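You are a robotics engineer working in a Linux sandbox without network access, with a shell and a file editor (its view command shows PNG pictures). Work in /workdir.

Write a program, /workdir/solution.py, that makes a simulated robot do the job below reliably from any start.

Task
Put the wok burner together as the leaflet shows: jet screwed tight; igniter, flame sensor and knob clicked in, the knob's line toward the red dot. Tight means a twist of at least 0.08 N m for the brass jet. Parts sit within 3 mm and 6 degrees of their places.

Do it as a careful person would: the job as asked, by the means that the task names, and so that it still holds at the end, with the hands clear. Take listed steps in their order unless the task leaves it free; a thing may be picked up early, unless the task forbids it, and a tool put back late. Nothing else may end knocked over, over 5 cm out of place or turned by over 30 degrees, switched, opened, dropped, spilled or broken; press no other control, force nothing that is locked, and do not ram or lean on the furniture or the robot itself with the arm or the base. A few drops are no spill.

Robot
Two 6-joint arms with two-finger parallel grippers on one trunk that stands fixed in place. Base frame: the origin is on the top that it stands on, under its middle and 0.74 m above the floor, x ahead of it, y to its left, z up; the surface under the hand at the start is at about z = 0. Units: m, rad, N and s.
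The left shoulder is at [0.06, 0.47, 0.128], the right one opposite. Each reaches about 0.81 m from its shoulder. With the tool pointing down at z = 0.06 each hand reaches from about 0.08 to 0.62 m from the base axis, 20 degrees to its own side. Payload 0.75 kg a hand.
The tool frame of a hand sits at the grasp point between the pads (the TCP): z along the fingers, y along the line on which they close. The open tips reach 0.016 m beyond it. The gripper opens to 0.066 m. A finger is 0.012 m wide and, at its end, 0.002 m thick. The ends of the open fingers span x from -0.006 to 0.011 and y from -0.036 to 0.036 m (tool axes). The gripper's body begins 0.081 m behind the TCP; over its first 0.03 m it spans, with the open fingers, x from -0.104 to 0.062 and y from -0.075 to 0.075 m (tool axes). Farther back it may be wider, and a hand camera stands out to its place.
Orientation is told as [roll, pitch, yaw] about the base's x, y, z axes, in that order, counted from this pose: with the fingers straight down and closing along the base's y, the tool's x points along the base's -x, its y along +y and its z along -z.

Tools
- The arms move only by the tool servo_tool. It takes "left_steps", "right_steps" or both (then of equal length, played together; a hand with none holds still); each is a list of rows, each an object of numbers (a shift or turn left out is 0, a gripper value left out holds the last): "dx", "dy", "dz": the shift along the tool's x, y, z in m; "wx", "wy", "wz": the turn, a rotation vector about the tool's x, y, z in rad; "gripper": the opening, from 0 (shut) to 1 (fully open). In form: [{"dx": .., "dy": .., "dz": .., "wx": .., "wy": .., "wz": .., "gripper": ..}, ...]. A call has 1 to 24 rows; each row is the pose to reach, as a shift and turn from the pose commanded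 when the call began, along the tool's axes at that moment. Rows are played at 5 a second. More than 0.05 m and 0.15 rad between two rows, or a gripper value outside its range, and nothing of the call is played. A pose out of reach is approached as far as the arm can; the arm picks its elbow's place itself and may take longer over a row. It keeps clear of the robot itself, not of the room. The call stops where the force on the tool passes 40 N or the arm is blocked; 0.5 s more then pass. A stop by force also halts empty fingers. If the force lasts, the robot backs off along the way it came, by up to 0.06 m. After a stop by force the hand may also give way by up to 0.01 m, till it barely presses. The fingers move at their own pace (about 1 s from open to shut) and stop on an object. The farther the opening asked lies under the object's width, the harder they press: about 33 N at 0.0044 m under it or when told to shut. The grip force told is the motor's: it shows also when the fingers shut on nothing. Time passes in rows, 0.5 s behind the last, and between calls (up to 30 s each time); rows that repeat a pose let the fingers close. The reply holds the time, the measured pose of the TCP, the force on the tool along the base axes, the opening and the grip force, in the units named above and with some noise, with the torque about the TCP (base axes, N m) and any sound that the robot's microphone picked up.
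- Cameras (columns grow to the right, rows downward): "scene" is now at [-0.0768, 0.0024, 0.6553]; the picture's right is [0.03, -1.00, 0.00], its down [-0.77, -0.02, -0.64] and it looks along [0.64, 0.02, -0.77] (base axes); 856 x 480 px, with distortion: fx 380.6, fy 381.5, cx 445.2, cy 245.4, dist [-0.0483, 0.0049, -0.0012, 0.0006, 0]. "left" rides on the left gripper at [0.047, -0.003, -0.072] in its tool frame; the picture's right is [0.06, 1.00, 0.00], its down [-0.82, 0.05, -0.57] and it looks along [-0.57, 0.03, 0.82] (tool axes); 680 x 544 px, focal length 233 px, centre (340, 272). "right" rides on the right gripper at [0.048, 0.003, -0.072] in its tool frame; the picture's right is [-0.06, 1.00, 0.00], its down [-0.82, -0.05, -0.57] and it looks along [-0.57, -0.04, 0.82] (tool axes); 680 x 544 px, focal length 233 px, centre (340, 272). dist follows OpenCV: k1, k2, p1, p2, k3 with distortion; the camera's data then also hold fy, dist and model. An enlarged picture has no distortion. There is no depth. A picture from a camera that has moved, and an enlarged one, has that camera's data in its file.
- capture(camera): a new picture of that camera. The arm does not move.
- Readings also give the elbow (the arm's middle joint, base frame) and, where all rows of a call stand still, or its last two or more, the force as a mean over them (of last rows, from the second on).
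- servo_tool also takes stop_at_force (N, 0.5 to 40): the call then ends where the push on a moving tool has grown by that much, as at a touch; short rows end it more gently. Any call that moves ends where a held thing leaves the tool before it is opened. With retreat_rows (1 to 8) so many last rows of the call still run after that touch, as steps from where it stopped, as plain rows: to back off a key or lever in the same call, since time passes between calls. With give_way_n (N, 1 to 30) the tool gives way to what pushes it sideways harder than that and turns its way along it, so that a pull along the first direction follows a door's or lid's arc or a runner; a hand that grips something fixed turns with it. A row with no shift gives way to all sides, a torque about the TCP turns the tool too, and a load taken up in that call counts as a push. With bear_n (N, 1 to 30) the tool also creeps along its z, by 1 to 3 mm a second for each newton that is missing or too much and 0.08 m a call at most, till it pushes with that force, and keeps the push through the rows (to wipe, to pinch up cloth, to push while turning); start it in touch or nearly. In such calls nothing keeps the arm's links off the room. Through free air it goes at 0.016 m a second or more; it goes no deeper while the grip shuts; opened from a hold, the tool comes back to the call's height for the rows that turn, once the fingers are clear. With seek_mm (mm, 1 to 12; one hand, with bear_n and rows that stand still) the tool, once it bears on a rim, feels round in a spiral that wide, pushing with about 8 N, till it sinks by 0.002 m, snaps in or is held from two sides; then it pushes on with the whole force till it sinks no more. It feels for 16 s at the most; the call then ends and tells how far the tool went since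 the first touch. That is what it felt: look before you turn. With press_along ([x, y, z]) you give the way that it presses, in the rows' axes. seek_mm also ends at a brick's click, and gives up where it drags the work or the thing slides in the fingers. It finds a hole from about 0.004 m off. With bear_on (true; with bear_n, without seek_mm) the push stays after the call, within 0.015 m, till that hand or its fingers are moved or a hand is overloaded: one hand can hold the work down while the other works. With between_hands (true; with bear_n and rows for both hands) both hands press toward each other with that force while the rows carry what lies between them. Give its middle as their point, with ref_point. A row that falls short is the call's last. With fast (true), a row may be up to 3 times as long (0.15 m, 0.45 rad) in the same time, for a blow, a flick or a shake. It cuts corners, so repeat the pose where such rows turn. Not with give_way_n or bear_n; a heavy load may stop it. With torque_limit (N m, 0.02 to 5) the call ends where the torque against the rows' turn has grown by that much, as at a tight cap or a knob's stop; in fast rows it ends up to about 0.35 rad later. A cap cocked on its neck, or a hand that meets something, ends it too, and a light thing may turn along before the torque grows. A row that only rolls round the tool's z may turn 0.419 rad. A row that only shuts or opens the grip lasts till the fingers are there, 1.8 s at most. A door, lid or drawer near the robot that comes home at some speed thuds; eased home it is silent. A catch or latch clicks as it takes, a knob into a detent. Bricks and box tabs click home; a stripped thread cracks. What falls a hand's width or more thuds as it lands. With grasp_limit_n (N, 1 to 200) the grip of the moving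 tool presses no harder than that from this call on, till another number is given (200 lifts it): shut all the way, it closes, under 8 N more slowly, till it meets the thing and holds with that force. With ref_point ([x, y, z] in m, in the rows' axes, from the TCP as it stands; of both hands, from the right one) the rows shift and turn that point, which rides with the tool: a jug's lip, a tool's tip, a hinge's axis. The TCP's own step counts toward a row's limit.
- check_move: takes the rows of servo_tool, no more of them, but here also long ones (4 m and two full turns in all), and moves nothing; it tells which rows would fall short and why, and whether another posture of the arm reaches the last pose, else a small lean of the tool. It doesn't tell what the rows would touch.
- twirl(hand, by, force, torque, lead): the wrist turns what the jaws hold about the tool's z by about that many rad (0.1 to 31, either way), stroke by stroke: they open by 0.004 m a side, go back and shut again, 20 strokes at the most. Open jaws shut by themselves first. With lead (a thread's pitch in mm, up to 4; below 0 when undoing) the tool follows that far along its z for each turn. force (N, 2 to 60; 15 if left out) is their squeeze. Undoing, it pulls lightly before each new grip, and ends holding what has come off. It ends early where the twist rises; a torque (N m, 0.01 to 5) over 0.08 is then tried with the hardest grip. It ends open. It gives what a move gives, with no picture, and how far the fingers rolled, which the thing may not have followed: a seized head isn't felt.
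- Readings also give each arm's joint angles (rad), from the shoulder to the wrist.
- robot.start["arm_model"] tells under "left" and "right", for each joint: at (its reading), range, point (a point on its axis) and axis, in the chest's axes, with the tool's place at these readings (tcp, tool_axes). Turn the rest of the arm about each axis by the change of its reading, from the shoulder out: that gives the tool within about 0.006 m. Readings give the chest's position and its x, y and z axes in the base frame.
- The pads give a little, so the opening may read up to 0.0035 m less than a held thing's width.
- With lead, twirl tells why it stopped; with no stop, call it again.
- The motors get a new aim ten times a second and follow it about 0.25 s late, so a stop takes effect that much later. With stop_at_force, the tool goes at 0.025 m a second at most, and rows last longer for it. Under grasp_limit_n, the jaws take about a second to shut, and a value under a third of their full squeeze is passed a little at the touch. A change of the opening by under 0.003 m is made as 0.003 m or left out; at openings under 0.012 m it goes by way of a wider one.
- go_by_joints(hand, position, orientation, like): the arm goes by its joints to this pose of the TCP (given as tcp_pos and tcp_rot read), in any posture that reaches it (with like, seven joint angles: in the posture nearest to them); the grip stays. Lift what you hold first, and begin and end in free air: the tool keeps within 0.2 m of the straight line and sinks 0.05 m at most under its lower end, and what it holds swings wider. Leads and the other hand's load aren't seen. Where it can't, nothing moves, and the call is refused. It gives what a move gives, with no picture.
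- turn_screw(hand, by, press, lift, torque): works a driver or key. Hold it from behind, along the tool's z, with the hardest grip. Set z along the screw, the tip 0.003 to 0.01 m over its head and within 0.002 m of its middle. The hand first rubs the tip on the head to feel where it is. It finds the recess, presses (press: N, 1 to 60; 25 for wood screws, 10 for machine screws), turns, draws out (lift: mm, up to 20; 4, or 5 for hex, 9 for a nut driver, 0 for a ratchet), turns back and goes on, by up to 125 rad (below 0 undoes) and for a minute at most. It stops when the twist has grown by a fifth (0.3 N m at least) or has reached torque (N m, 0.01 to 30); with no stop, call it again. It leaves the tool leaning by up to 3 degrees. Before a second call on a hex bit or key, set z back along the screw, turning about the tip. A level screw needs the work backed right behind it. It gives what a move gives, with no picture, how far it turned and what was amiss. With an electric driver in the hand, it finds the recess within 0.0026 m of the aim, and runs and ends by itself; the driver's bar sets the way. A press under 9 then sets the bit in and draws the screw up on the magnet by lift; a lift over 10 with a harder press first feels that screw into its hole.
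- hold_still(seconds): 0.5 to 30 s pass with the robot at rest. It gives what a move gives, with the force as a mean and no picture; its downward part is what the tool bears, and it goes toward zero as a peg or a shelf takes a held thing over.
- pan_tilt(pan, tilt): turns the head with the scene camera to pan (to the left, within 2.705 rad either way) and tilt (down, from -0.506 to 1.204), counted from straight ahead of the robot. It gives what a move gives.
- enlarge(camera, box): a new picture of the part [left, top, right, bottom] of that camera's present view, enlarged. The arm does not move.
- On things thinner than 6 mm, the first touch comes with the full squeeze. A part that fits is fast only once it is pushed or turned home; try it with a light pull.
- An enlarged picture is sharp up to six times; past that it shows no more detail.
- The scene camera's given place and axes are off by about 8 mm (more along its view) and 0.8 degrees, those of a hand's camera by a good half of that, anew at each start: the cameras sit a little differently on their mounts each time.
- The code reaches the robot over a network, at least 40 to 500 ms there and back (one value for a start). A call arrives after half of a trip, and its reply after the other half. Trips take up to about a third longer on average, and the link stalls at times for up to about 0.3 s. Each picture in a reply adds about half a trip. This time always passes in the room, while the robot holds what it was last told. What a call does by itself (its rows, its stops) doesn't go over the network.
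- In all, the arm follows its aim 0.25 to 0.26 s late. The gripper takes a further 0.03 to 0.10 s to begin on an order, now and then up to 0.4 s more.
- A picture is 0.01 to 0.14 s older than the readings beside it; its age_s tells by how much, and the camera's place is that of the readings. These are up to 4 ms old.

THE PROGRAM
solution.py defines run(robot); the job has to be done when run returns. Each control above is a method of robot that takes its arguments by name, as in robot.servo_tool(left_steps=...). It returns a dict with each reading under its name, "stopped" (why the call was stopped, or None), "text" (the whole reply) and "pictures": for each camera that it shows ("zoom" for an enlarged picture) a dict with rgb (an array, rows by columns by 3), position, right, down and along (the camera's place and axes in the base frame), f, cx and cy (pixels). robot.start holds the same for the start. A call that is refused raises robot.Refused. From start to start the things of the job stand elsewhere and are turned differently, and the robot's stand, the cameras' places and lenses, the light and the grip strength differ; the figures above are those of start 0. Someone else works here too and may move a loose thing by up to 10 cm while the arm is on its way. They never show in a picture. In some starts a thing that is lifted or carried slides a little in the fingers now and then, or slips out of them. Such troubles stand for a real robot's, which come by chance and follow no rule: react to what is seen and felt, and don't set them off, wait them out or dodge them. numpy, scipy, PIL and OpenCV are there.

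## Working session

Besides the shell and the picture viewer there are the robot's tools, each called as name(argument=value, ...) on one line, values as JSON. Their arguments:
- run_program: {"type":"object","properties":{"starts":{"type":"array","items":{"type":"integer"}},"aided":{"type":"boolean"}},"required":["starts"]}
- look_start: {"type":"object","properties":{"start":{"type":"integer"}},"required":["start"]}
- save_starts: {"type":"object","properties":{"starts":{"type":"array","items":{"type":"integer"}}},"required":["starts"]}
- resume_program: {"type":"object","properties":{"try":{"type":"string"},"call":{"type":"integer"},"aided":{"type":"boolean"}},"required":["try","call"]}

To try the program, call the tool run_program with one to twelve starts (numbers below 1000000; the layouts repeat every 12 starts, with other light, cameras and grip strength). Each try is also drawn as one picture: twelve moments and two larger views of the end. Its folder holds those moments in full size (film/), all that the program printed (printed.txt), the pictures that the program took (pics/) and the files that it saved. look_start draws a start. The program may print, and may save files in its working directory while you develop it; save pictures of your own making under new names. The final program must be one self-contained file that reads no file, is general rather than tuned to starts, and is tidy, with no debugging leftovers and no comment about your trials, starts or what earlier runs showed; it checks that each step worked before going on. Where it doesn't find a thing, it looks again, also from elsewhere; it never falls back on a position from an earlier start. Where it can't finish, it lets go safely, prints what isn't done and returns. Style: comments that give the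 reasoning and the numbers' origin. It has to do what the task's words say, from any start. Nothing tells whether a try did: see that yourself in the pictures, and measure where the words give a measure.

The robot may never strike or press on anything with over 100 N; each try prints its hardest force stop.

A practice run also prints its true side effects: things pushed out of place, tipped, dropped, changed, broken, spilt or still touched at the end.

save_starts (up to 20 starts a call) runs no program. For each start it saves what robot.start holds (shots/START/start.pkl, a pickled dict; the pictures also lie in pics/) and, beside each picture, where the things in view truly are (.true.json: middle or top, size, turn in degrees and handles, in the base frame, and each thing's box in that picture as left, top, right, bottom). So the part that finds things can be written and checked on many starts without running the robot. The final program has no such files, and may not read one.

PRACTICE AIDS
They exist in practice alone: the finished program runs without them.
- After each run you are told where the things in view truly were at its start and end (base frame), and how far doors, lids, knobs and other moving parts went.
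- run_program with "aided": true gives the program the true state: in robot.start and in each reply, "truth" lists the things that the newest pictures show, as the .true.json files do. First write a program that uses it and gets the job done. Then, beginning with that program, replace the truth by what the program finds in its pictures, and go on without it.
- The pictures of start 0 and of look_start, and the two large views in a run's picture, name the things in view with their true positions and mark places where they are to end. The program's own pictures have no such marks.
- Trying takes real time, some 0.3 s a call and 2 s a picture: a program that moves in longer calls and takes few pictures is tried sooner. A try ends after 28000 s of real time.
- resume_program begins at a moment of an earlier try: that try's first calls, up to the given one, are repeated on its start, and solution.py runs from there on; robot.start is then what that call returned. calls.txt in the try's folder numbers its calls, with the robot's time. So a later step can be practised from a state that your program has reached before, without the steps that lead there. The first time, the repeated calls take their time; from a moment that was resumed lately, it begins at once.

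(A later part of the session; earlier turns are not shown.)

```bash
cd /workdir && cat src/a_geom.py src/b_vision.py
```

```text
import functools
import itertools

import cv2
import numpy as np
from scipy.spatial import ConvexHull
from scipy.spatial.transform import Rotation

MM = 1e-3
DEG = np.pi / 180
X, Y, Z = np.eye(3)


# ----------------------------------------------------------------------------- poses
# A pose is a 4 x 4 matrix. A twist is a shift and a rotation vector, in that order.

def unit(v):
    v = np.asarray(v, float)
    return v / (np.linalg.norm(v, axis=-1, keepdims=True) + 1e-12)


def length(v):
    return float(np.linalg.norm(v))


def angle_between(a, b):
    return float(np.arccos(np.clip(unit(a) @ unit(b), -1, 1)))


def wrap(angle, period=2 * np.pi):
    return (angle + period / 2) % period - period / 2


def heading(angle):
    return np.array([np.cos(angle), np.sin(angle), 0.0])


def bearing(v):
    return float(np.arctan2(v[1], v[0]))


def turn(vector):
    return cv2.Rodrigues(np.asarray(vector, float))[0]


def turn_vector(matrix):
    return Rotation.from_matrix(matrix).as_rotvec()


def turn_onto(a, b):
    """The smallest rotation that takes direction a to direction b."""
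    axis = np.cross(a, b)
    if length(axis) < 1e-9:
        axis = np.cross(a, X if abs(a[0]) < 0.9 else Y)
    return turn(unit(axis) * angle_between(a, b))


def pose(position=(0, 0, 0), rotation=np.eye(3)):
    T = np.eye(4)
    T[:3, :3], T[:3, 3] = rotation, position
    return T


def inverse(T):
    return pose(-T[:3, :3].T @ T[:3, 3], T[:3, :3].T)


def carry(T, points):
    return np.asarray(points, float) @ T[:3, :3].T + T[:3, 3]


def shifted(T, shift):
    return pose(shift) @ T


def motion(twist, pivot):
    """The rigid motion that turns about pivot and then shifts."""
    R = turn(twist[3:])
    return pose(pivot - R @ pivot + twist[:3], R)


def twist_of(M, pivot):
    return np.r_[carry(M, pivot) - pivot, turn_vector(M[:3, :3])]


def twist_between(A, B):
    return twist_of(B @ inverse(A), A[:3, 3])


def blend(A, B, share):
    return motion(share * twist_between(A, B), A[:3, 3]) @ A


# ----------------------------------------------------------------------------- solids
# Every thing is a few turned or flat-faced solids. A solid tells which of its edges can
# show from a point of view, and where it cuts a ray; that is all that the vision needs.

CREASE = np.cos(25 * DEG)   # faces that meet more flatly than this show no edge


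class Turned:
    """A solid of revolution. The profile (radius, height; mm) runs counter-clockwise."""

    def __init__(self, profile, at=(0, 0), paint=None):
        self.a = np.array(profile, float) * MM
        self.b = np.roll(self.a, -1, axis=0)
        self.at = np.r_[at, 0] * MM
        self.paint = paint
        self.normal = unit((self.b - self.a)[:, ::-1] * [1, -1])
        radius, low, high = self.a[:, 0].max(), self.a[:, 1].min(), self.a[:, 1].max()
        self.middle = self.at + Z * (low + high) / 2
        self.reach = np.hypot(radius, (high - low) / 2)

    def edges(self, eye, spacing):
        """Lists (points, tangents, outward); outward is zero except on the outline."""
        eye = eye - self.at
        found = []
        for (r, z), end, before, after in zip(self.a, self.b, np.roll(self.normal, 1, 0),
                                              self.normal):
            if r > 0:
                angles = np.linspace(0, 2 * np.pi, max(10, int(2 * np.pi * r / spacing)), False)
                radial = np.c_[np.cos(angles), np.sin(angles), 0 * angles]
                sight = np.c_[radial @ eye - r, np.full(len(angles), eye[2] - z)]
                one, two = sight @ before > 0, sight @ after > 0
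                outline = (one != two) & (before[0] * after[1] > before[1] * after[0])
                keep = outline | (one & two & (before @ after < CREASE))
                out = (radial * (before + after)[0] + Z * (before + after)[1]) * outline[:, None]
                tangent = radial[:, [1, 0, 2]] * [-1, 1, 0]
                found.append(((self.at + r * radial + z * Z)[keep], tangent[keep], out[keep]))
            if abs(after[0]) > 0.2 and r + end[0] > 0:
                # The two lines along which the sight grazes a cylinder or cone.
                cosine = (r - after[1] / after[0] * (eye[2] - z)) / (length(eye[:2]) + 1e-9)
                count = int(length(end - (r, z)) / spacing + 0.5)
                if abs(cosine) < 1 and count:
                    share = (np.arange(count)[:, None] + 0.5) / count
                    for side in (1, -1):
                        radial = heading(bearing(eye) + side * np.arccos(cosine))
                        p, q = r * radial + z * Z, end[0] * radial + end[1] * Z
                        found.append((self.at + p + share * (q - p), unit(q - p) + 0 * share,
                                      after[0] * radial + after[1] * Z + 0 * share))
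        return found

    def cut(self, origins, rays):
        """How far along each ray its first crossing of the surface lies (inf: none)."""
        o, d = (origins - self.at)[:, :, None], rays[:, :, None]
        (r0, z0), (r1, z1) = self.a.T, self.b.T
        level = z0 == z1
        with np.errstate(all="ignore"):
            t = (z0[level] - o[:, 2]) / d[:, 2]
            r = np.hypot(o[:, 0] + t * d[:, 0], o[:, 1] + t * d[:, 1])
            cuts = [np.where((t > 0) & ((r - r0[level]) * (r - r1[level]) <= 0), t, np.inf)]
            r0, z0, r1, z1 = (v[~level & (r0 + r1 > 0)] for v in (r0, z0, r1, z1))
            slope = (r1 - r0) / (z1 - z0)
            start, rate = r0 + slope * (o[:, 2] - z0), slope * d[:, 2]
            a = d[:, 0] ** 2 + d[:, 1] ** 2 - rate ** 2
            b = o[:, 0] * d[:, 0] + o[:, 1] * d[:, 1] - start * rate
            root = np.sqrt(b * b - a * (o[:, 0] ** 2 + o[:, 1] ** 2 - start ** 2))
            for t in ((-b - root) / a, (-b + root) / a):
                z = o[:, 2] + t * d[:, 2]
                cuts.append(np.where((t > 0) & ((z - z0) * (z - z1) <= 0), t, np.inf))
        return np.hstack(cuts).min(1)

    def distance(self, points):
        """Distance from the surface, below zero inside."""
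        p = points - self.at
        p = np.c_[np.hypot(p[:, 0], p[:, 1]), p[:, 2]][:, None] - self.a
        side = self.b - self.a
        share = np.clip((p * side).sum(2) / (side * side).sum(1), 0, 1)
        gaps = np.linalg.norm(p - share[..., None] * side, axis=2)
        spans = (p[..., 1] >= 0) != (p[..., 1] >= side[:, 1])
        before = (p[..., 0] * side[:, 1] < p[..., 1] * side[:, 0]) == (side[:, 1] > 0)
        inside = (spans & before).sum(1) % 2
        return gaps[:, self.a[:, 0] + self.b[:, 0] > 0].min(1) * (1 - 2 * inside)


class Block:
    """The convex hull of some corners (mm)."""

    def __init__(self, corners, paint=None, creases=True):
        self.corners = np.array(corners, float) * MM
        self.paint = paint
        hull = ConvexHull(self.corners)
        self.planes = np.unique(hull.equations.round(7), axis=0)
        self.middle = self.corners.mean(0)
        self.reach = np.linalg.norm(self.corners - self.middle, axis=1).max()
        self.triangles = self.corners[hull.simplices]
        self.lines = []
        for i, neighbours in enumerate(hull.neighbors):
            for k, j in enumerate(neighbours):
                one, two = hull.equations[[i, j], :3]
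                if i < j and one @ two < 0.99999:
                    p, q = self.corners[np.delete(hull.simplices[i], k)]
                    self.lines.append((p, q, one, two, creases and one @ two < CREASE))

    def edges(self, eye, spacing):
        found = []
        for p, q, one, two, sharp in self.lines:
            facing = int(one @ (eye - p) > 0) + int(two @ (eye - p) > 0)
            count = int(length(q - p) / spacing + 0.5)
            if count and (facing == 1 or (facing == 2 and sharp)):
                share = (np.arange(count)[:, None] + 0.5) / count
                found.append((p + share * (q - p), unit(q - p) + 0 * share,
                              (one + two) * (facing == 1) + 0 * share))
        return found

    def cut(self, origins, rays):
        rate = rays @ self.planes[:, :3].T + 1e-15
        t = -(origins @ self.planes[:, :3].T + self.planes[:, 3]) / rate
        enter = np.where(rate < 0, t, 0).max(1).clip(0)
        leave = np.where(rate > 0, t, np.inf).min(1)
        return np.where(enter < leave, enter, np.inf)

    def distance(self, points):
        return (points @ self.planes[:, :3].T + self.planes[:, 3]).max(1)


def box(xs, ys, zs, angle=0.0, **kind):
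    return Block(np.array(list(itertools.product(xs, ys, zs))) @ turn(angle * Z).T, **kind)


class Body:
    """Solids that move as one, and where they are."""

    def __init__(self, solids, T=None, spacing=1.5 * MM):
        self.solids, self.T, self.spacing = solids, T, spacing

    def at(self, T):
        return Body(self.solids, T, self.spacing)

    def edges(self, eye):
        eye = carry(inverse(self.T), eye)
        found = [e for solid in self.solids for e in solid.edges(eye, self.spacing)]
        points, tangents, outward = (np.vstack(column) for column in zip(*found))
        R = self.T[:3, :3]
        return carry(self.T, points), tangents @ R.T, outward @ R.T

    def cut(self, origins, rays):
        """For unit rays: the distance to the first surface, and the number of its solid."""
        origins, rays = carry(inverse(self.T), origins) + 0 * rays, rays @ self.T[:3, :3]
        first, which = np.full(len(rays), np.inf), np.full(len(rays), -1)
        for number, solid in enumerate(self.solids):
            to = solid.middle - origins
            along = (to * rays).sum(1).clip(0)
            near = np.flatnonzero((to * to).sum(1) - along ** 2 <= 1.01 * solid.reach ** 2)
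            if len(near):
                t = solid.cut(origins[near], rays[near])
                nearer = t < first[near]
                first[near[nearer]], which[near[nearer]] = t[nearer], number
        return first, which

    def distance(self, points, limit):
        """Distance of each point from the body, as far as it is under the limit."""
        points = carry(inverse(self.T), points)
        least = np.full(len(points), limit)
        for solid in self.solids:
            near = ((points - solid.middle) ** 2).sum(1) < (solid.reach + limit) ** 2
            if near.any():
                least[near] = np.minimum(least[near], solid.distance(points[near]))
        return least


# ----------------------------------------------------------------------------- pictures

DIRECTIONS = 8      # edge directions that are told apart in the coarse search


def camera_pose(picture):
    axes = np.c_[picture["right"], picture["down"], picture["along"]]
    return pose(picture["position"], Rotation.from_matrix(axes).as_matrix())


class View:
    """A picture without distortion and the best known pose T of its camera."""

    def __init__(self, picture, T):
        self.rgb, self.f, self.T = np.asarray(picture["rgb"]), picture["f"], T
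        # The cameras count from the corner of the first pixel, arrays from its middle.
        self.centre = np.array([picture["cx"], picture["cy"]]) - 0.5
        self.size = np.array(self.rgb.shape[1::-1])
        # In logarithms an edge is as strong in the shade as in the light; the added
        # constant keeps the grain of black areas down.
        self.levels = [np.log(cv2.GaussianBlur(self.rgb.astype(np.float32), (0, 0), 0.8) + 30)]
        self.responses = {}

    @property
    def eye(self):
        return self.T[:3, 3]

    def level(self, k):
        """The picture halved k times."""
        while len(self.levels) <= k:
            self.levels.append(cv2.pyrDown(self.levels[-1]))
        return self.levels[k]

    def project(self, points):
        local = carry(inverse(self.T), points)
        depth = np.maximum(local[..., 2], 1e-4)
        return self.f * local[..., :2] / depth[..., None] + self.centre, depth

    def rays(self, pixels):
        flat = (np.atleast_2d(pixels) - self.centre) / self.f
        return unit(np.c_[flat, np.ones(len(flat))]) @ self.T[:3, :3].T

    def shows(self, points, margin=3):
        pixels, depth = self.project(points)
        return (depth > 0.02) & ((pixels > margin) & (pixels < self.size - 1 - margin)).all(-1)

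    def response(self, k):
        """For each direction a map from 0 to 1: is there an edge with that normal close by?"""
        if k not in self.responses:
            gx, gy = (cv2.Sobel(self.level(k), -1, *d, scale=1 / 8) for d in ((1, 0), (0, 1)))
            xx, yy, xy = (gx * gx).sum(2), (gy * gy).sum(2), (gx * gy).sum(2)
            maps = []
            for angle in np.arange(DIRECTIONS) * 2 * np.pi / DIRECTIONS:
                match = (float(np.cos(angle)) * (xx - yy) + float(np.sin(angle)) * 2 * xy)
                match = (match / (xx + yy + EDGE ** 2)).clip(0) ** 2
                match[[0, -1]], match[:, [0, -1]] = 0, 0
                maps.append(match)
            self.responses[k] = np.array(maps)
        return self.responses[k]


EDGE = 0.045    # slope of the log colour per pixel at which an edge counts half


class Trace:
    """The edges of some bodies as one view should show them, and how they move in it
    when the bodies move by a twist about the pivot."""

    def __init__(self, view, bodies, blockers, pivot):
        self.view = view
        parts = [body.edges(view.eye) for body in bodies]
        points, tangents, outward = (np.vstack(column) for column in zip(*parts))
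        keep = np.flatnonzero(view.shows(points))
        for body in list(bodies) + list(blockers):
            rays = unit(view.eye - points[keep])
            # Started a little off the surface, or an edge would hide itself.
            starts = points[keep] + 0.3 * MM * rays + 0.05 * MM * outward[keep]
            keep = keep[body.cut(starts, rays)[0] > np.linalg.norm(view.eye - starts, axis=1)]
        self.points, self.tangents, self.outward = points[keep], tangents[keep], outward[keep]
        self.place(np.eye(4), pivot)

    def place(self, M, pivot):
        view, points = self.view, carry(M, self.points)
        self.pixels, depth = view.project(points)
        self.scale = view.f / depth
        right, down, along = view.T[:3, :3].T
        flat = (self.pixels - view.centre) / view.f
        by_shift = (np.array([right, down]) - flat[..., None] * along) * self.scale[:, None, None]
        by_turn = np.cross((points - carry(M, pivot))[:, None], by_shift)
        self.rates = np.concatenate([by_shift, by_turn], axis=2)
        tangents = np.einsum("nij,nj->ni", by_shift, self.tangents @ M[:3, :3].T)
        self.normals = unit(tangents[:, ::-1] * [1, -1])

    def scores(self, twists, grain, most=250):
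        """For each twist the share of edge points that land within about grain (m) of an
        edge of their own direction."""
        some = np.linspace(0, len(self.points) - 1, min(most, len(self.points))).astype(int)
        k = int(np.clip(np.round(np.log2(np.median(self.scale) * grain / 1.5)), 0, 4))
        maps = self.view.response(k)
        normals = self.normals[some]
        direction = np.round(np.arctan2(normals[:, 1], normals[:, 0]) / np.pi * DIRECTIONS)
        pixels = self.pixels[some, :, None] + self.rates[some] @ twists.T
        u, v = (pixels / 2 ** k + 0.5).astype(np.int32).transpose(1, 0, 2)
        return maps[direction.astype(int)[:, None] % DIRECTIONS,
                    v.clip(0, maps.shape[1] - 1), u.clip(0, maps.shape[2] - 1)].mean(0)

    def measure(self, reach):
        """Looks along each point's normal for the likeliest edge within about reach (m).
        Gives its offset and the reach in pixels, and its strength from 0 to 1."""
        reach = np.maximum(self.scale * reach, 1.0)
        k = int(np.clip(np.log2(np.median(reach) / 2.5), 0, 3))
        steps = np.arange(-12, 13)
        sideways = self.normals[:, ::-1] * [1, -1]
        strips = []
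        for side in (-1.5, 0, 1.5):
            at = ((self.pixels / 2 ** k + side * sideways)[:, None]
                  + steps[:, None] * self.normals[:, None]).astype(np.float32)
            strips.append(cv2.remap(self.view.level(k), at[..., 0], at[..., 1],
                                    cv2.INTER_LINEAR, borderMode=cv2.BORDER_REPLICATE))
        mean = sum(strips) / 3
        across = np.linalg.norm(mean[:, 2:] - mean[:, :-2], axis=2) / 2
        lengthwise = np.linalg.norm(strips[2] - strips[0], axis=2)[:, 2:-2] / 3
        before, here, after = across[:, :-2], across[:, 1:-1], across[:, 2:]
        peak = (here >= before) & (here > after)
        between = 0.5 * (after - before) / np.maximum(2 * here - before - after, 1e-9) * peak
        offsets = (steps[2:-2] + between) * 2 ** k
        strength = peak * here ** 2 / (here ** 2 + 4 * lengthwise ** 2 + EDGE ** 2)
        best = (strength * np.exp(-0.5 * (offsets / reach[:, None]) ** 2)).argmax(1)
        rows = np.arange(len(best))
        return offsets[rows, best], reach, strength[rows, best]


def spread(shift, tilt, spin=None, axes=np.eye(3)):
    """How unsure a pose is: a matrix that makes twists of unit normal noise."""
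    tilt = np.broadcast_to(tilt, 2)
    S = np.zeros((6, 6))
    S[:3, :3] = axes * np.broadcast_to(shift, 3)
    S[3:, 3:] = axes * np.r_[tilt, tilt[0] if spin is None else spin]
    return S


class Fit:
    """Moves some bodies as one until their edges lie on those in the views.

    M is that motion, support the share of the visible edges that were found, and
    cover the covariance of the twist that is left about the pivot."""

    def __init__(self, views, bodies, blockers, pivot, unsure, grain=2 * MM, search=True):
        self.pivot, self.unsure = pivot, unsure
        self.M, self.support, self.count = np.eye(4), 0.0, 0
        self.cover = unsure @ unsure.T
        traces = self.trace(views, bodies, blockers)
        if not traces:
            return
        starts = self.search(traces, grain) if search else [np.eye(4)]
        tried = [self.refine(traces, M, grain * np.array([1, 0.7, 0.5, 0.3])) for M in starts]
        self.M = max(tried, key=lambda result: result[1])[0]
        self.traces = self.trace(views, bodies, blockers)
        if self.traces:
            reaches = np.geomspace(max(grain / 2, 0.4 * MM), 0.25 * MM, 6)
            self.M, self.support, self.cover = self.refine(self.traces, self.M, reaches)
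            self.count = sum(len(trace.points) for trace in self.traces)

    def trace(self, views, bodies, blockers):
        """The edges that show after the motion so far, carried back to before it."""
        moved, back = [body.at(self.M @ body.T) for body in bodies], inverse(self.M)
        traces = [Trace(view, moved, blockers, self.pivot) for view in views]
        for trace in traces:
            trace.points = carry(back, trace.points)
            trace.tangents = trace.tangents @ self.M[:3, :3]
        return [trace for trace in traces if len(trace.points) >= 8]

    def search(self, traces, grain, count=2500, rounds=4, kept=4):
        """Tries random twists, breeds the best, and gives a few that differ."""
        random = np.random.default_rng(0)
        shares = np.sqrt([len(trace.points) for trace in traces])
        swarm = random.normal(size=(count, 6))
        for k in range(rounds):
            twists = swarm @ self.unsure.T
            coarse = grain * (2 if k < 2 else 1)
            merit = shares @ [trace.scores(twists, coarse) for trace in traces] / shares.sum()
            order = np.argsort(0.002 * (swarm ** 2).sum(1) - merit)
            parents = swarm[order[:40]]
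            swarm = np.repeat(parents, count // 80, axis=0)
            swarm = np.r_[parents, swarm + 0.4 * 0.55 ** k * random.normal(size=swarm.shape)]
        moves = np.vstack([trace.rates / trace.scale[:, None, None] for trace in traces])[::5]
        chosen = [np.zeros(6)]
        for twist in twists[order[:150]]:
            if len(chosen) < kept and all(
                    np.sqrt(((moves @ (twist - other)) ** 2).sum(1).mean()) > grain / 2
                    for other in chosen):
                chosen.append(twist)
        return [motion(twist, self.pivot) for twist in chosen]

    def refine(self, traces, M, reaches):
        """Least squares on the distances to the nearest edges, with a shrinking reach."""
        prior = np.linalg.inv(self.unsure @ self.unsure.T)
        for reach in reaches:
            H, g, found = prior.copy(), -prior @ twist_of(M, self.pivot), []
            for trace in traces:
                trace.place(M, self.pivot)
                offset, pixels, strength = trace.measure(reach)
                found.append(strength * np.exp(-0.5 * (offset / pixels) ** 2))
                J = np.einsum("ni,nij->nj", trace.normals, trace.rates)
                weighted = J.T * (found[-1] * strength / pixels ** 2)
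                H, g = H + weighted @ J, g + weighted @ offset
            M = motion(np.linalg.solve(H, g), carry(M, self.pivot)) @ M
        return M, float(np.concatenate(found).mean()), np.linalg.inv(H)
```

```bash
cd /workdir && cat src/c_shapes.py src/d_arm.py
```

```text
# ----------------------------------------------------------------------------- the kit
# All sizes are in mm and were measured on the kit. The burner's frame has its origin on the
# steel top under the jet, x away from the knob and z up.

def ring(inner, outer, height, lead=0.0, **kind):
    """A ring whose bore is chamfered at both ends."""
    bore = [(inner + lead, height), (inner, height - lead), (inner, lead), (inner + lead, 0)]
    return Turned([(outer, 0), (outer, height)] + (bore if lead else bore[::3]), **kind)


def peg(radius, low, high, **kind):
    return Turned([(0, low), (radius, low), (radius, high), (0, high)], **kind)


SPINDLE_X, PIN_Y, SLOT_R = -116.6, 70.0, 109.6
SLOT_ANGLES = np.array([45, 135, -45, -135]) * DEG
FITTINGS = [
    peg(3.9, 0, 0.1, at=(-85.2, 0)),
    Turned([(16, 0), (21.1, 0), (21.1, 5.2), (19.5, 6.8), (16, 6.8)]),
    Turned([(0, 0), (8, 0), (8, 3.8), (2.9, 3.8), (2.9, 10.9), (1.9, 11.9), (0, 11.9)]),
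    Turned([(0, 0), (8.2, 0), (8.2, 4.3), (7, 5.4), (2.9, 5.4), (2.9, 17.7), (1.7, 18.9),
            (0, 18.9)], at=(SPINDLE_X, 0)),
    *(Turned([(3, 0), (8.1, 0), (8.1, 14), (4.2, 14), (3, 12.8)], at=(0, y))
      for y in (PIN_Y, -PIN_Y)),
    *(box(xs, ys, (0, 17.5), angle, creases=False) for angle in SLOT_ANGLES for xs, ys in (
        ((93.2, 97), (-9.1, 9.1)), ((122.2, 126), (-9.1, 9.1)),
        ((93.7, 125.5), (5.4, 9.1)), ((93.7, 125.5), (-9.1, -5.4))))]


# The hand's frame has its origin midway between the fingertips and the axes of the tool.
OPEN = 0.066
TIP_HALF_WIDTH = 4.9 * MM


def finger_piece(gap, side, sections):
    """Sections are (z, x from, x to, y from, y to), y counted from the tip's inner face."""
    return Block([(x, side * (gap / 2 / MM + y), z) for z, x0, x1, y0, y1 in sections
                  for x in (x0, x1) for y in (y0, y1)], creases=False)


@functools.lru_cache(None)
def finger_ends(gap):
    sections = (0, -4.9, 4.9, -0.2, 1.4), (-45, -23.5, 15.5, 5.1, 16.8)
    return [finger_piece(gap, side, sections) for side in (1, -1)]


@functools.lru_cache(None)
def hand_rest(gap):
    """The fingers' roots, the rail, the two cameras and the wrist, with a little to spare."""
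    sections = ((-42, -23.5, 16, 4, 18), (-62, -32, 29, 4, 28), (-75, -32, 29, 5, 29),
                (-97, -23, 21, 5, 29))
    return [finger_piece(gap, side, sections) for side in (1, -1)] + [
        box((-34, 26), (-76, 76), (-124, -94)), box((20, 62), (-13, 13), (-101, -76)),
        box((-108, -52), (-23, 23), (-158, -106)), box((-54, 22), (-24, 24), (-205, -120))]


def gripper(T, gap):
    gap = round(gap, 3)
    return Body(finger_ends(gap) + hand_rest(gap), T)


# ----------------------------------------------------------------------------- an arm

class Trouble(Exception):
    """A step did not work out; the message tells what was seen or felt."""


DOWN = np.diag([-1.0, 1.0, -1.0])       # the tool's axes at roll = pitch = yaw = 0
JOINTS = [0, 1, 3, 4, 5, 6]             # of the seven readings, the third is no joint
# Rows stay a little under the 0.05 m and 0.15 rad that servo_tool takes.
ROW_SHIFT, ROW_TURN, ROWS = 0.047, 0.143, 24
STIFFNESS = np.array([43, 265, 227, 78, 37, 10.4])      # of the joints' servos, N m / rad


def tool_axes(yaw, lean=0.0):
    """Fingers down, then leaning toward the heading yaw."""
    return turn(yaw * Z) @ turn(-lean * Y) @ DOWN


class Chain:
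    """The kinematics of one arm, from the robot's own model."""

    def __init__(self, start, name):
        model, chest = start["arm_model"][name], np.array(start["chest position"])
        self.zero = np.array(model["at"])[JOINTS]
        self.low, self.high = np.array(model["range"])[JOINTS].T
        self.points = np.array(model["point"])[JOINTS] + chest
        self.axes = unit(np.array(model["axis"])[JOINTS])
        axes = Rotation.from_matrix(np.array(model["tool_axes"]).T).as_matrix()
        self.tcp = pose(np.array(model["tcp"]) + chest, axes)
        self.shoulder = self.points[1]

    def links(self, q):
        """The tool's pose, and a point and the direction of each joint's axis."""
        M, points, axes = np.eye(4), [], []
        for point, axis, angle in zip(self.points, self.axes, q - self.zero):
            points.append(carry(M, point))
            axes.append(M[:3, :3] @ axis)
            R = turn(axis * angle)
            M = M @ pose(point - R @ point, R)
        return M @ self.tcp, np.array(points), np.array(axes)

    def forward(self, q):
        return self.links(q)[0]

    def jacobian(self, q, point):
        _, points, axes = self.links(q)
        return np.c_[np.cross(axes, point - points), axes].T

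    def gravity(self, q):
        """The weight's torque on each joint. Rough masses do: Lag scales the result."""
        T, p, axes = self.links(q)
        masses = ((0.8, 0.3 * p[1] + 0.7 * p[2], 2), (1.1, 0.3 * p[2] + 0.7 * p[4], 3),
                  (0.8, (p[4] + T[:3, 3]) / 2, 5))
        return sum((np.cross(at - p, -9.8 * mass * Z) * axes).sum(1) * (np.arange(6) < bearers)
                   for mass, at, bearers in masses)

    def solve(self, poses):
        """Joint angles for many tool poses, elbow up and wrist unflipped; NaN out of reach.
        The last three axes meet in a point, which splits the problem in two."""
        def about(axis, angles):
            return Rotation.from_rotvec(np.nan_to_num(angles)[:, None] * axis).as_matrix()

        def swing(axis, a, b):
            a, b = (v - np.multiply.outer(v @ axis, axis) for v in (a, b))
            return np.arctan2(np.cross(a, b) @ axis, (a * b).sum(-1))

        def undo(R, v):
            return np.einsum("nji,nj->ni", R, v)

        a, wrist = self.axes, self.points[4]
        upper, fore = self.points[2] - self.shoulder, wrist - self.points[2]
        to = (poses @ np.r_[carry(inverse(self.tcp), wrist), 1])[:, :3] - self.shoulder
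        waist = swing(a[0], np.cross(a[1], Z), to)
        cosine = ((to * to).sum(1) - upper @ upper - fore @ fore) / 2 / length(upper) / length(fore)
        elbow = np.arccos(cosine.clip(-1, 1)) - swing(a[2], upper, fore)
        lift = swing(a[1], upper + about(a[2], elbow) @ fore, undo(about(a[0], waist), to))
        R = about(a[0], waist) @ about(a[1], lift) @ about(a[2], elbow)
        R = R.transpose(0, 2, 1) @ poses[:, :3, :3] @ self.tcp[:3, :3].T
        sense = np.sign(swing(a[4], a[3], a[5]) * self.zero[4])
        roll = swing(a[3], a[4], sense * np.cross(a[3], R @ a[5]))
        pitch = swing(a[4], a[5], undo(about(a[3], roll), R @ a[5]))
        spin = swing(a[5], a[4], undo(about(a[3], roll) @ about(a[4], pitch), R @ a[4]))
        q = wrap(self.zero + np.c_[waist, lift, elbow, roll, pitch, spin])
        return np.where(abs(cosine)[:, None] < 1, q, np.nan)

    def discomfort(self, q):
        """0 for an easy posture, growing toward a stretched or folded elbow, a straight
        wrist and the joints' ends; infinite where the arm cannot be steered any more."""
        room = np.minimum(q - self.low, self.high - q)
        upper, fore = self.points[2] - self.shoulder, self.points[4] - self.points[2]
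        bend = angle_between(upper, fore) + q[:, 2] - self.zero[2]
        tight = np.c_[room / 0.3, bend / 0.8, q[:, 4] / 0.6, (2.9 - bend) / 0.5,
                      (2.2 - abs(q[:, 3])) / 0.9]
        cost = ((1 - tight).clip(0) ** 2).sum(1)
        return np.where((tight > 0.25).all(1), 4 * cost, np.inf)


class Estimate:
    """Unknown weights of a linear model, learnt measurement by measurement (Kalman)."""

    def __init__(self, mean, deviation):
        self.mean, self.cover = np.array(mean, float), np.diag(np.square(deviation, dtype=float))

    def learn(self, rows, values, noise):
        gain = self.cover @ rows.T @ np.linalg.inv(rows @ self.cover @ rows.T + noise)
        self.mean += gain @ (values - rows @ self.mean)
        self.cover -= gain @ rows @ self.cover


class Lag:
    """How far a joint's command has to lead the joint: a sag under the arm's weight, and a
    friction that grows with that load and changes sides with the way the joint moves."""

    # Per joint, in mrad: offset, sag per N m, friction, friction per N m; typical values
    # of these arms, which each move then corrects.
    TYPICAL = ((0, 0, 2.5, 0), (0, -2.8, 5, 1.6), (0, -1.6, 6, 1), (0, -6, 2, 1), (0, -15, 3, 5),
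               (0, 0, 3, 0))
    DOUBT = ((1, 0, 1, 0), (3, 0.7, 2, 0.5), (3, 0.7, 2, 0.5), (1, 5, 1, 2), (2, 8, 1.5, 3),
             (1, 0, 1.5, 0))

    def __init__(self):
        self.joints = [Estimate(*values) for values in zip(self.TYPICAL, self.DOUBT)]

    @staticmethod
    def terms(torques, ways):
        return np.c_[np.ones(6), torques, ways, ways * abs(torques)]

    def lead(self, torques, ways):
        return (self.terms(torques, ways) * [joint.mean for joint in self.joints]).sum(1) / 1000

    def learn(self, torques, ways, leads, moved):
        for joint, terms, lead, counts in zip(self.joints, self.terms(torques, ways), leads, moved):
            if counts:
                joint.cover[0, 0] += 0.7 ** 2       # a load taken up shifts the offset
                joint.learn(terms[None], [1000 * lead], [[1.0]])


class Arm:
    """One arm with its hand. All poses are true ones of the fingertips' frame, in the frame
    in which the head saw the burner; the motors' readings are corrected to that."""

    def __init__(self, robot, name):
        self.robot, self.name, self.side = robot, name, 1 if name == "left" else -1
        self.chain, self.lag = Chain(robot.start, name), Lag()
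        self.read(robot.start)
        self.command = self.chain.forward(self.q)
        self.aim, self.ways, self.sounds = self.q.copy(), np.zeros(6), ""
        self.camera = inverse(self.command) @ camera_pose(robot.start["pictures"][name])
        self.tips = pose((0.003, 0, 0.016))
        size = self.error_terms(self.q).shape[1]
        self.errors = Estimate(np.zeros(size), np.ones(size))

    # -- where the hand is

    def read(self, reply):
        # The angles come in steps of 1.5 mrad, the tool's place to 0.1 mm: use both.
        q = np.array(reply[self.name + "_joint angles"])[JOINTS]
        place = self.chain.forward(q)[:3, 3]
        J = self.chain.jacobian(q, place)[:3]
        miss = reply[self.name + "_tcp_pos"] - place
        self.q = q + J.T @ np.linalg.solve(J @ J.T + 0.2 ** 2 * np.eye(3), miss)
        self.gap = reply[self.name + "_width"]
        self.reply = reply

    def error_terms(self, q):
        """How the hand's true pose differs from the read one, per unit of each likely cause:
        joint offsets and their change with the angle, bending, the hand's and the foot's seat."""
        T = self.chain.forward(q) @ self.tips
        J = self.chain.jacobian(q, T[:3, 3])
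        foot = np.eye(6)
        foot[:3, 3:] = np.cross(np.eye(3), T[:3, 3] - self.chain.shoulder).T
        return np.hstack([spread(8 * MM, 0.3 * DEG), foot[:, 3:] * 0.8 * DEG, J * 1.5 * DEG,
                          J * np.sin(q) * 0.5 * DEG, J * np.cos(q) * 0.5 * DEG,
                          J * self.chain.gravity(q) / STIFFNESS * 0.3,
                          spread(4 * MM, 0.7 * DEG, 3 * DEG, T[:3, :3])])

    def correction(self, q):
        tips = (self.chain.forward(q) @ self.tips)[:3, 3]
        return motion(self.error_terms(q) @ self.errors.mean, tips)

    def pose_at(self, q):
        return self.correction(q) @ self.chain.forward(q) @ self.tips

    @property
    def pose(self):
        return self.pose_at(self.q)

    def doubt(self):
        terms = self.error_terms(self.q)
        floor = spread(0.7 * MM, 0.25 * DEG) ** 2
        return np.linalg.cholesky(terms @ self.errors.cover @ terms.T + floor)

    def seen_at(self, T, cover):
        """Learns from a true pose. The plain offsets may drift, so the last look counts most."""
        self.errors.cover[:6, :6] += np.diag([0.05] * 3 + [0.3] * 3) ** 2
        twist = twist_between(self.chain.forward(self.q) @ self.tips, T)
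        self.errors.learn(self.error_terms(self.q), twist,
                          9 * cover + spread(0.15 * MM, 0.05 * DEG) ** 2)

    def joints_for(self, poses):
        """Joint angles for many poses, to a few mm: enough to choose among them."""
        tips = inverse(self.chain.forward(self.q)) @ self.pose
        return self.chain.solve(np.asarray(poses) @ inverse(tips))

    def solve(self, T):
        q = self.q
        for _ in range(3):
            goal = inverse(self.correction(q)) @ T @ inverse(self.tips)
            # At the very end of its reach the hand leans outward by up to 6 degrees.
            axis = np.cross(unit(goal[:3, 3] - self.chain.shoulder), Z)
            leans = [motion(np.r_[0, 0, 0, axis * lean * DEG], carry(goal, self.tips[:3, 3])) @ goal
                     for lean in np.arange(0, 6.1, 0.5)]
            options = self.chain.solve(np.array(leans))
            usable = np.isfinite(self.chain.discomfort(options))
            usable[0] |= not usable.any() and bool(
                (options[0] > self.chain.low).all() and (options[0] < self.chain.high).all())
            if not usable.any():
                raise Trouble(f"the {self.name} hand does not reach {T[:3, 3].round(3)}")
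            q = options[usable.argmax()]
        return q

    def body(self):
        return gripper(self.pose, self.gap)

    def limbs(self):
        """Upper arm and forearm as rods, for what they hide."""
        points = self.chain.links(self.q)[1]
        return [Body([peg(38, -25, length(b - a) / MM + 25)], pose(a, turn_onto(Z, unit(b - a))))
                for a, b in ((points[1], points[2]), (points[2], points[4]))]

    # -- moving it

    def call(self, control, **arguments):
        reply = getattr(self.robot, control)(**arguments)
        self.read(reply)
        return reply

    def send(self, aims, gap=None, **options):
        """Plays joint commands as rows of servo_tool, split to its limits."""
        poses, before, last = [], self.aim, self.command
        for aim in aims:
            T = self.chain.forward(aim)
            step = twist_between(last, T)
            count = int(max(length(step[:3]) / ROW_SHIFT, length(step[3:]) / ROW_TURN)) + 1
            between = [before + (aim - before) * k / count for k in range(1, count + 1)]
            poses += [(q, blend(last, T, (k + 1) / count)) for k, q in enumerate(between)]
            before, last = aim, T
        for first in range(0, len(poses), ROWS):
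            rows = []
            for aim, T in poses[first:first + ROWS]:
                step = twist_of(inverse(self.command) @ T, np.zeros(3))
                rows.append(dict(zip(("dx", "dy", "dz", "wx", "wy", "wz"), step.tolist())))
            if gap is not None:
                rows[0]["gripper"] = float(np.clip(gap / OPEN, 0, 1))
            reply = self.call("servo_tool", **{self.name + "_steps": rows}, **options)
            self.aim, self.command = aim, T
            if reply["stopped"]:
                self.lose_command()
                raise Trouble(f"the {self.name} arm was stopped: {reply['stopped']}")

    def lose_command(self):
        """After a stop the robot holds the arm about where it is."""
        self.ways = np.zeros(6)
        self.aim = self.q + self.lag.lead(self.chain.gravity(self.q), self.ways)
        self.command = self.chain.forward(self.aim)

    def jump(self, q):
        """Goes by the joints. That also makes the commanded pose known again exactly."""
        T = self.chain.forward(q)
        angles = Rotation.from_matrix(T[:3, :3] @ DOWN).as_euler("xyz")
        self.call("go_by_joints", hand=self.name, position=T[:3, 3].tolist(),
                  orientation=angles.tolist(), like=np.insert(q, 2, 0).tolist())
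        self.aim, self.command, self.ways = q.copy(), T, np.zeros(6)

    def leading(self, path):
        """The commands under which the joints really run along the path."""
        aims, before = [], self.q
        for q in path:
            self.ways = np.where(abs(q - before) > 0.0005, np.sign(q - before), self.ways)
            aims.append(q + self.lag.lead(self.chain.gravity(q), self.ways))
            before = q
        return aims

    def follow(self, path, gap=None):
        """Runs along a path of joint angles through free air, and learns from where it ends."""
        start = self.q
        self.send(self.leading(path), gap)
        last = path[-2] if len(path) > 1 else start
        moved = (self.ways * (self.q - start) > 0.002) | (abs(path[-1] - last) > 0.01)
        self.lag.learn(self.chain.gravity(self.q), self.ways, self.aim - self.q, moved)

    def settle(self, T, within, tries=4):
        """Nudges the joints that stick short of the pose, or have run past it."""
        goal = self.solve(T)
        for _ in range(tries):
            miss = twist_between(self.pose, self.pose_at(goal))
            if length(miss[:3]) < within and length(miss[3:]) < 0.6 * DEG + 5 * within:
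                break
            torques, short = self.chain.gravity(self.q), goal - self.q
            ways = np.where(abs(short) > 0.0006, np.sign(short), self.ways)
            # A joint that turns back crosses its friction first; rather too little than too much.
            back = goal + self.lag.lead(torques, 0.93 * ways)
            on = self.aim + short * (abs(short) > 0.0006)
            aim, self.ways, before = np.where(ways == self.ways, on, back), ways, self.q
            self.send([aim])
            self.lag.learn(torques, ways, aim - self.q, ways * (self.q - before) > 0.001)

    def line(self, A, B, step=0.02):
        """Joint angles along the straight way from pose A to pose B."""
        twist = twist_between(A, B)
        count = int(max(length(twist[:3]) / step, length(twist[3:]) / (5 * step))) + 1
        return [self.solve(blend(A, B, k / count)) for k in range(1, count + 1)]

    def move(self, T, within=None, step=0.02, gap=None):
        path = self.line(self.pose, T, step)
        if abs(np.diff([self.q] + path, axis=0)).max() > 1:
            raise Trouble(f"the {self.name} wrist would have to flip")
        self.follow(path, gap)
        if within:
            self.settle(T, within)

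    def swing(self, start, goal):
        """Joint angles from one posture to another, gently at both ends."""
        poses = [self.chain.forward(start + (goal - start) * k / 8) for k in range(9)]
        twists = [twist_between(A, B) for A, B in zip(poses, poses[1:])]
        rows = 8 * max(max(length(t[:3]) / ROW_SHIFT, length(t[3:]) / ROW_TURN) for t in twists)
        speeds = np.r_[0.5, np.ones(int(1.05 * rows)), 0.5]
        return [start + (goal - start) * share for share in speeds.cumsum() / speeds.sum()]

    def grip(self, gap, **options):
        self.send([self.aim], gap, **options)
```

```bash
cd /workdir && cat solution.py tools/dev.py tools/devlog.py tools/mont.py
```

```text
exec(open('/workdir/tools/dev.py').read())
from devlog import Logged
import time
def run(robot):
    robot=Logged(robot); t0=time.time()
    arms=[Arm(robot,h) for h in('left','right')]
    for a in arms: a.jump(a.solve(pose((0.25,a.side*0.55,0.33),tool_axes(0))))
    robot.pan_tilt(pan=0,tilt=0.95)
    p=robot.capture(camera='scene')['pictures']['scene']; v=View(p,camera_pose(p))
    for x0,x1 in((0.08,0.34),(0.3,0.68)):
        for y0,y1 in((-.58,-.14),(-.18,.24),(.2,.64)):
            px=v.project(np.array(list(itertools.product((x0,x1),(y0,y1),(0,.04)))))[0]
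            robot.enlarge(camera='scene',box=np.r_[px.min(0).clip(0),np.minimum(px.max(0),v.size)].round().astype(int).tolist())
    B=np.array([t['centre'] for t in robot.start['truth'] if 'base' in t['name']][0])
    out=open('out.txt','w')
    for a in arms:
        for d,yaw,lean in [((-.02,.24,.15),-1.3,.95),((0,.04,.12),-.8,.4),((-.08,.08,.1),0.3,0)]:
            T=pose(B+np.array(d)*[1,a.side,1],tool_axes(yaw*a.side,lean))
            a.follow(a.swing(a.q,a.solve(T))); print('swing',tw(twist_between(a.pose,T)),file=out)
            robot.capture(camera=a.name)
            if yaw==-.8:
                robot.enlarge(camera=a.name,box=[220,180,460,372])
                for s in[(0,0,-.02),(.002,.002,.003)]:
                    T=shifted(T,s); a.move(T); print('move',tw(twist_between(a.pose,T)),file=out)
                    for k in range(2): a.settle(T,.0003,1); print('  settle',tw(twist_between(a.pose,T)),file=out)
        a.follow(a.swing(a.q,a.solve(pose(B+np.array((-.02,.24*a.side,.15)),tool_axes(-1.3*a.side,.95)))))
        print([j.mean for j in a.lag.joints],file=out)
    print('wall',round(t0),round(time.time()-t0))
import sys, json, glob, os, pickle
sys.path.insert(0,'/workdir/tools')
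for _f in sorted(glob.glob('/workdir/src/[a-y]_*.py')):
    exec(compile(open(_f).read(),_f,'exec'))
from PIL import Image
from devlog import load
np.set_printoptions(precision=2,suppress=True,linewidth=160)
R0=np.diag([-1.,1,-1])
def pic(path):
    d=json.load(open(path[:-4]+'.json')); d['rgb']=np.array(Image.open(path).convert('RGB')); return d
def rawview(path):
    p=pic(path); v=View(p,camera_pose(p)); v.T0=v.T.copy(); v.name=path; return v
def draw(view,bodies,blockers=(),img=None,color=(0,255,0),sc=1):
    if img is None: img=cv2.resize(view.rgb,None,fx=sc,fy=sc,interpolation=cv2.INTER_CUBIC)
    t=Trace(view,bodies,blockers,np.zeros(3))
    for u,v in (t.pixels+.5)*sc-.5:
        cv2.circle(img,(int(round(u*8)),int(round(v*8))),7,color,-1,cv2.LINE_AA,3)
    return img
def mont(ims,cols,out='/tmp/a.png',sc=1,labels=None):
    ims=[cv2.resize(i,None,fx=sc,fy=sc,interpolation=cv2.INTER_AREA) for i in ims]
    h=max(i.shape[0] for i in ims); w=max(i.shape[1] for i in ims)
    W=np.zeros((h*((len(ims)+cols-1)//cols),w*cols,3),np.uint8)
    for k,i in enumerate(ims):
        if labels: cv2.putText(i,str(labels[k]),(3,13),0,0.45,(255,255,0),1,cv2.LINE_AA)
        W[k//cols*h:k//cols*h+i.shape[0],k%cols*w:k%cols*w+i.shape[1]]=i
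    Image.fromarray(W).save(out)
def tcp(r,h): return pose(r[h+'_tcp_pos'],Rotation.from_euler('xyz',r[h+'_tcp_rot']).as_matrix()@R0)
def onplane(v,px,z):
    r=v.rays(np.array(px,float)); return v.eye+r*((z-v.eye[2])/r[:,2])[:,None]
def tw(t): return np.r_[t[:3]/MM,t[3:]/DEG]
import pickle, time
class Logged:
    """dev only: records every call"""
    def __init__(s,robot):
        s.r=robot; s.start=robot.start; s.Refused=robot.Refused; s.n=0
        s.f=open('log.pkl','wb'); s.rec('start',{},robot.start); s.last=robot.start; s.truth=robot.start.get('truth')
    def rec(s,name,kw,r):
        d={k:v for k,v in r.items() if k!='pictures'}
        d['pictures']={c:{a:b for a,b in p.items() if a!='rgb'} for c,p in r.get('pictures',{}).items()}
        pickle.dump((s.n,name,kw,d),s.f); s.f.flush()
    def __getattr__(s,name):
        def f(**kw):
            s.n+=1
            try: r=getattr(s.r,name)(**kw)
            except s.Refused as e:
                s.rec(name,kw,{'text':'REFUSED '+str(e),'stopped':'refused'}); raise
            s.rec(name,kw,r); s.last=r
            if r.get('truth'): s.truth=r['truth']
            return r
        return f
def load(d):
    out=[]
    with open(d+'/log.pkl','rb') as f:
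        while True:
            try: out.append(pickle.load(f))
            except Exception: break
    return out
#!/usr/bin/env python3
# usage: mont.py out cols scale files...
import sys
from PIL import Image, ImageDraw
out=sys.argv[1]; cols=int(sys.argv[2]); sc=float(sys.argv[3]); fs=sys.argv[4:]
ims=[Image.open(f).convert('RGB') for f in fs]
ims=[i.resize((int(i.width*sc),int(i.height*sc)),Image.LANCZOS) for i in ims]
w=max(i.width for i in ims);h=max(i.height for i in ims)
rows=(len(ims)+cols-1)//cols
W=Image.new('RGB',(w*cols,h*rows))
for k,i in enumerate(ims):
    ImageDraw.Draw(i).text((3,3),'/'.join(fs[k].split('/')[-3::2]),fill=(255,255,0))
    W.paste(i,((k%cols)*w,(k//cols)*h))
W.save(out)
```

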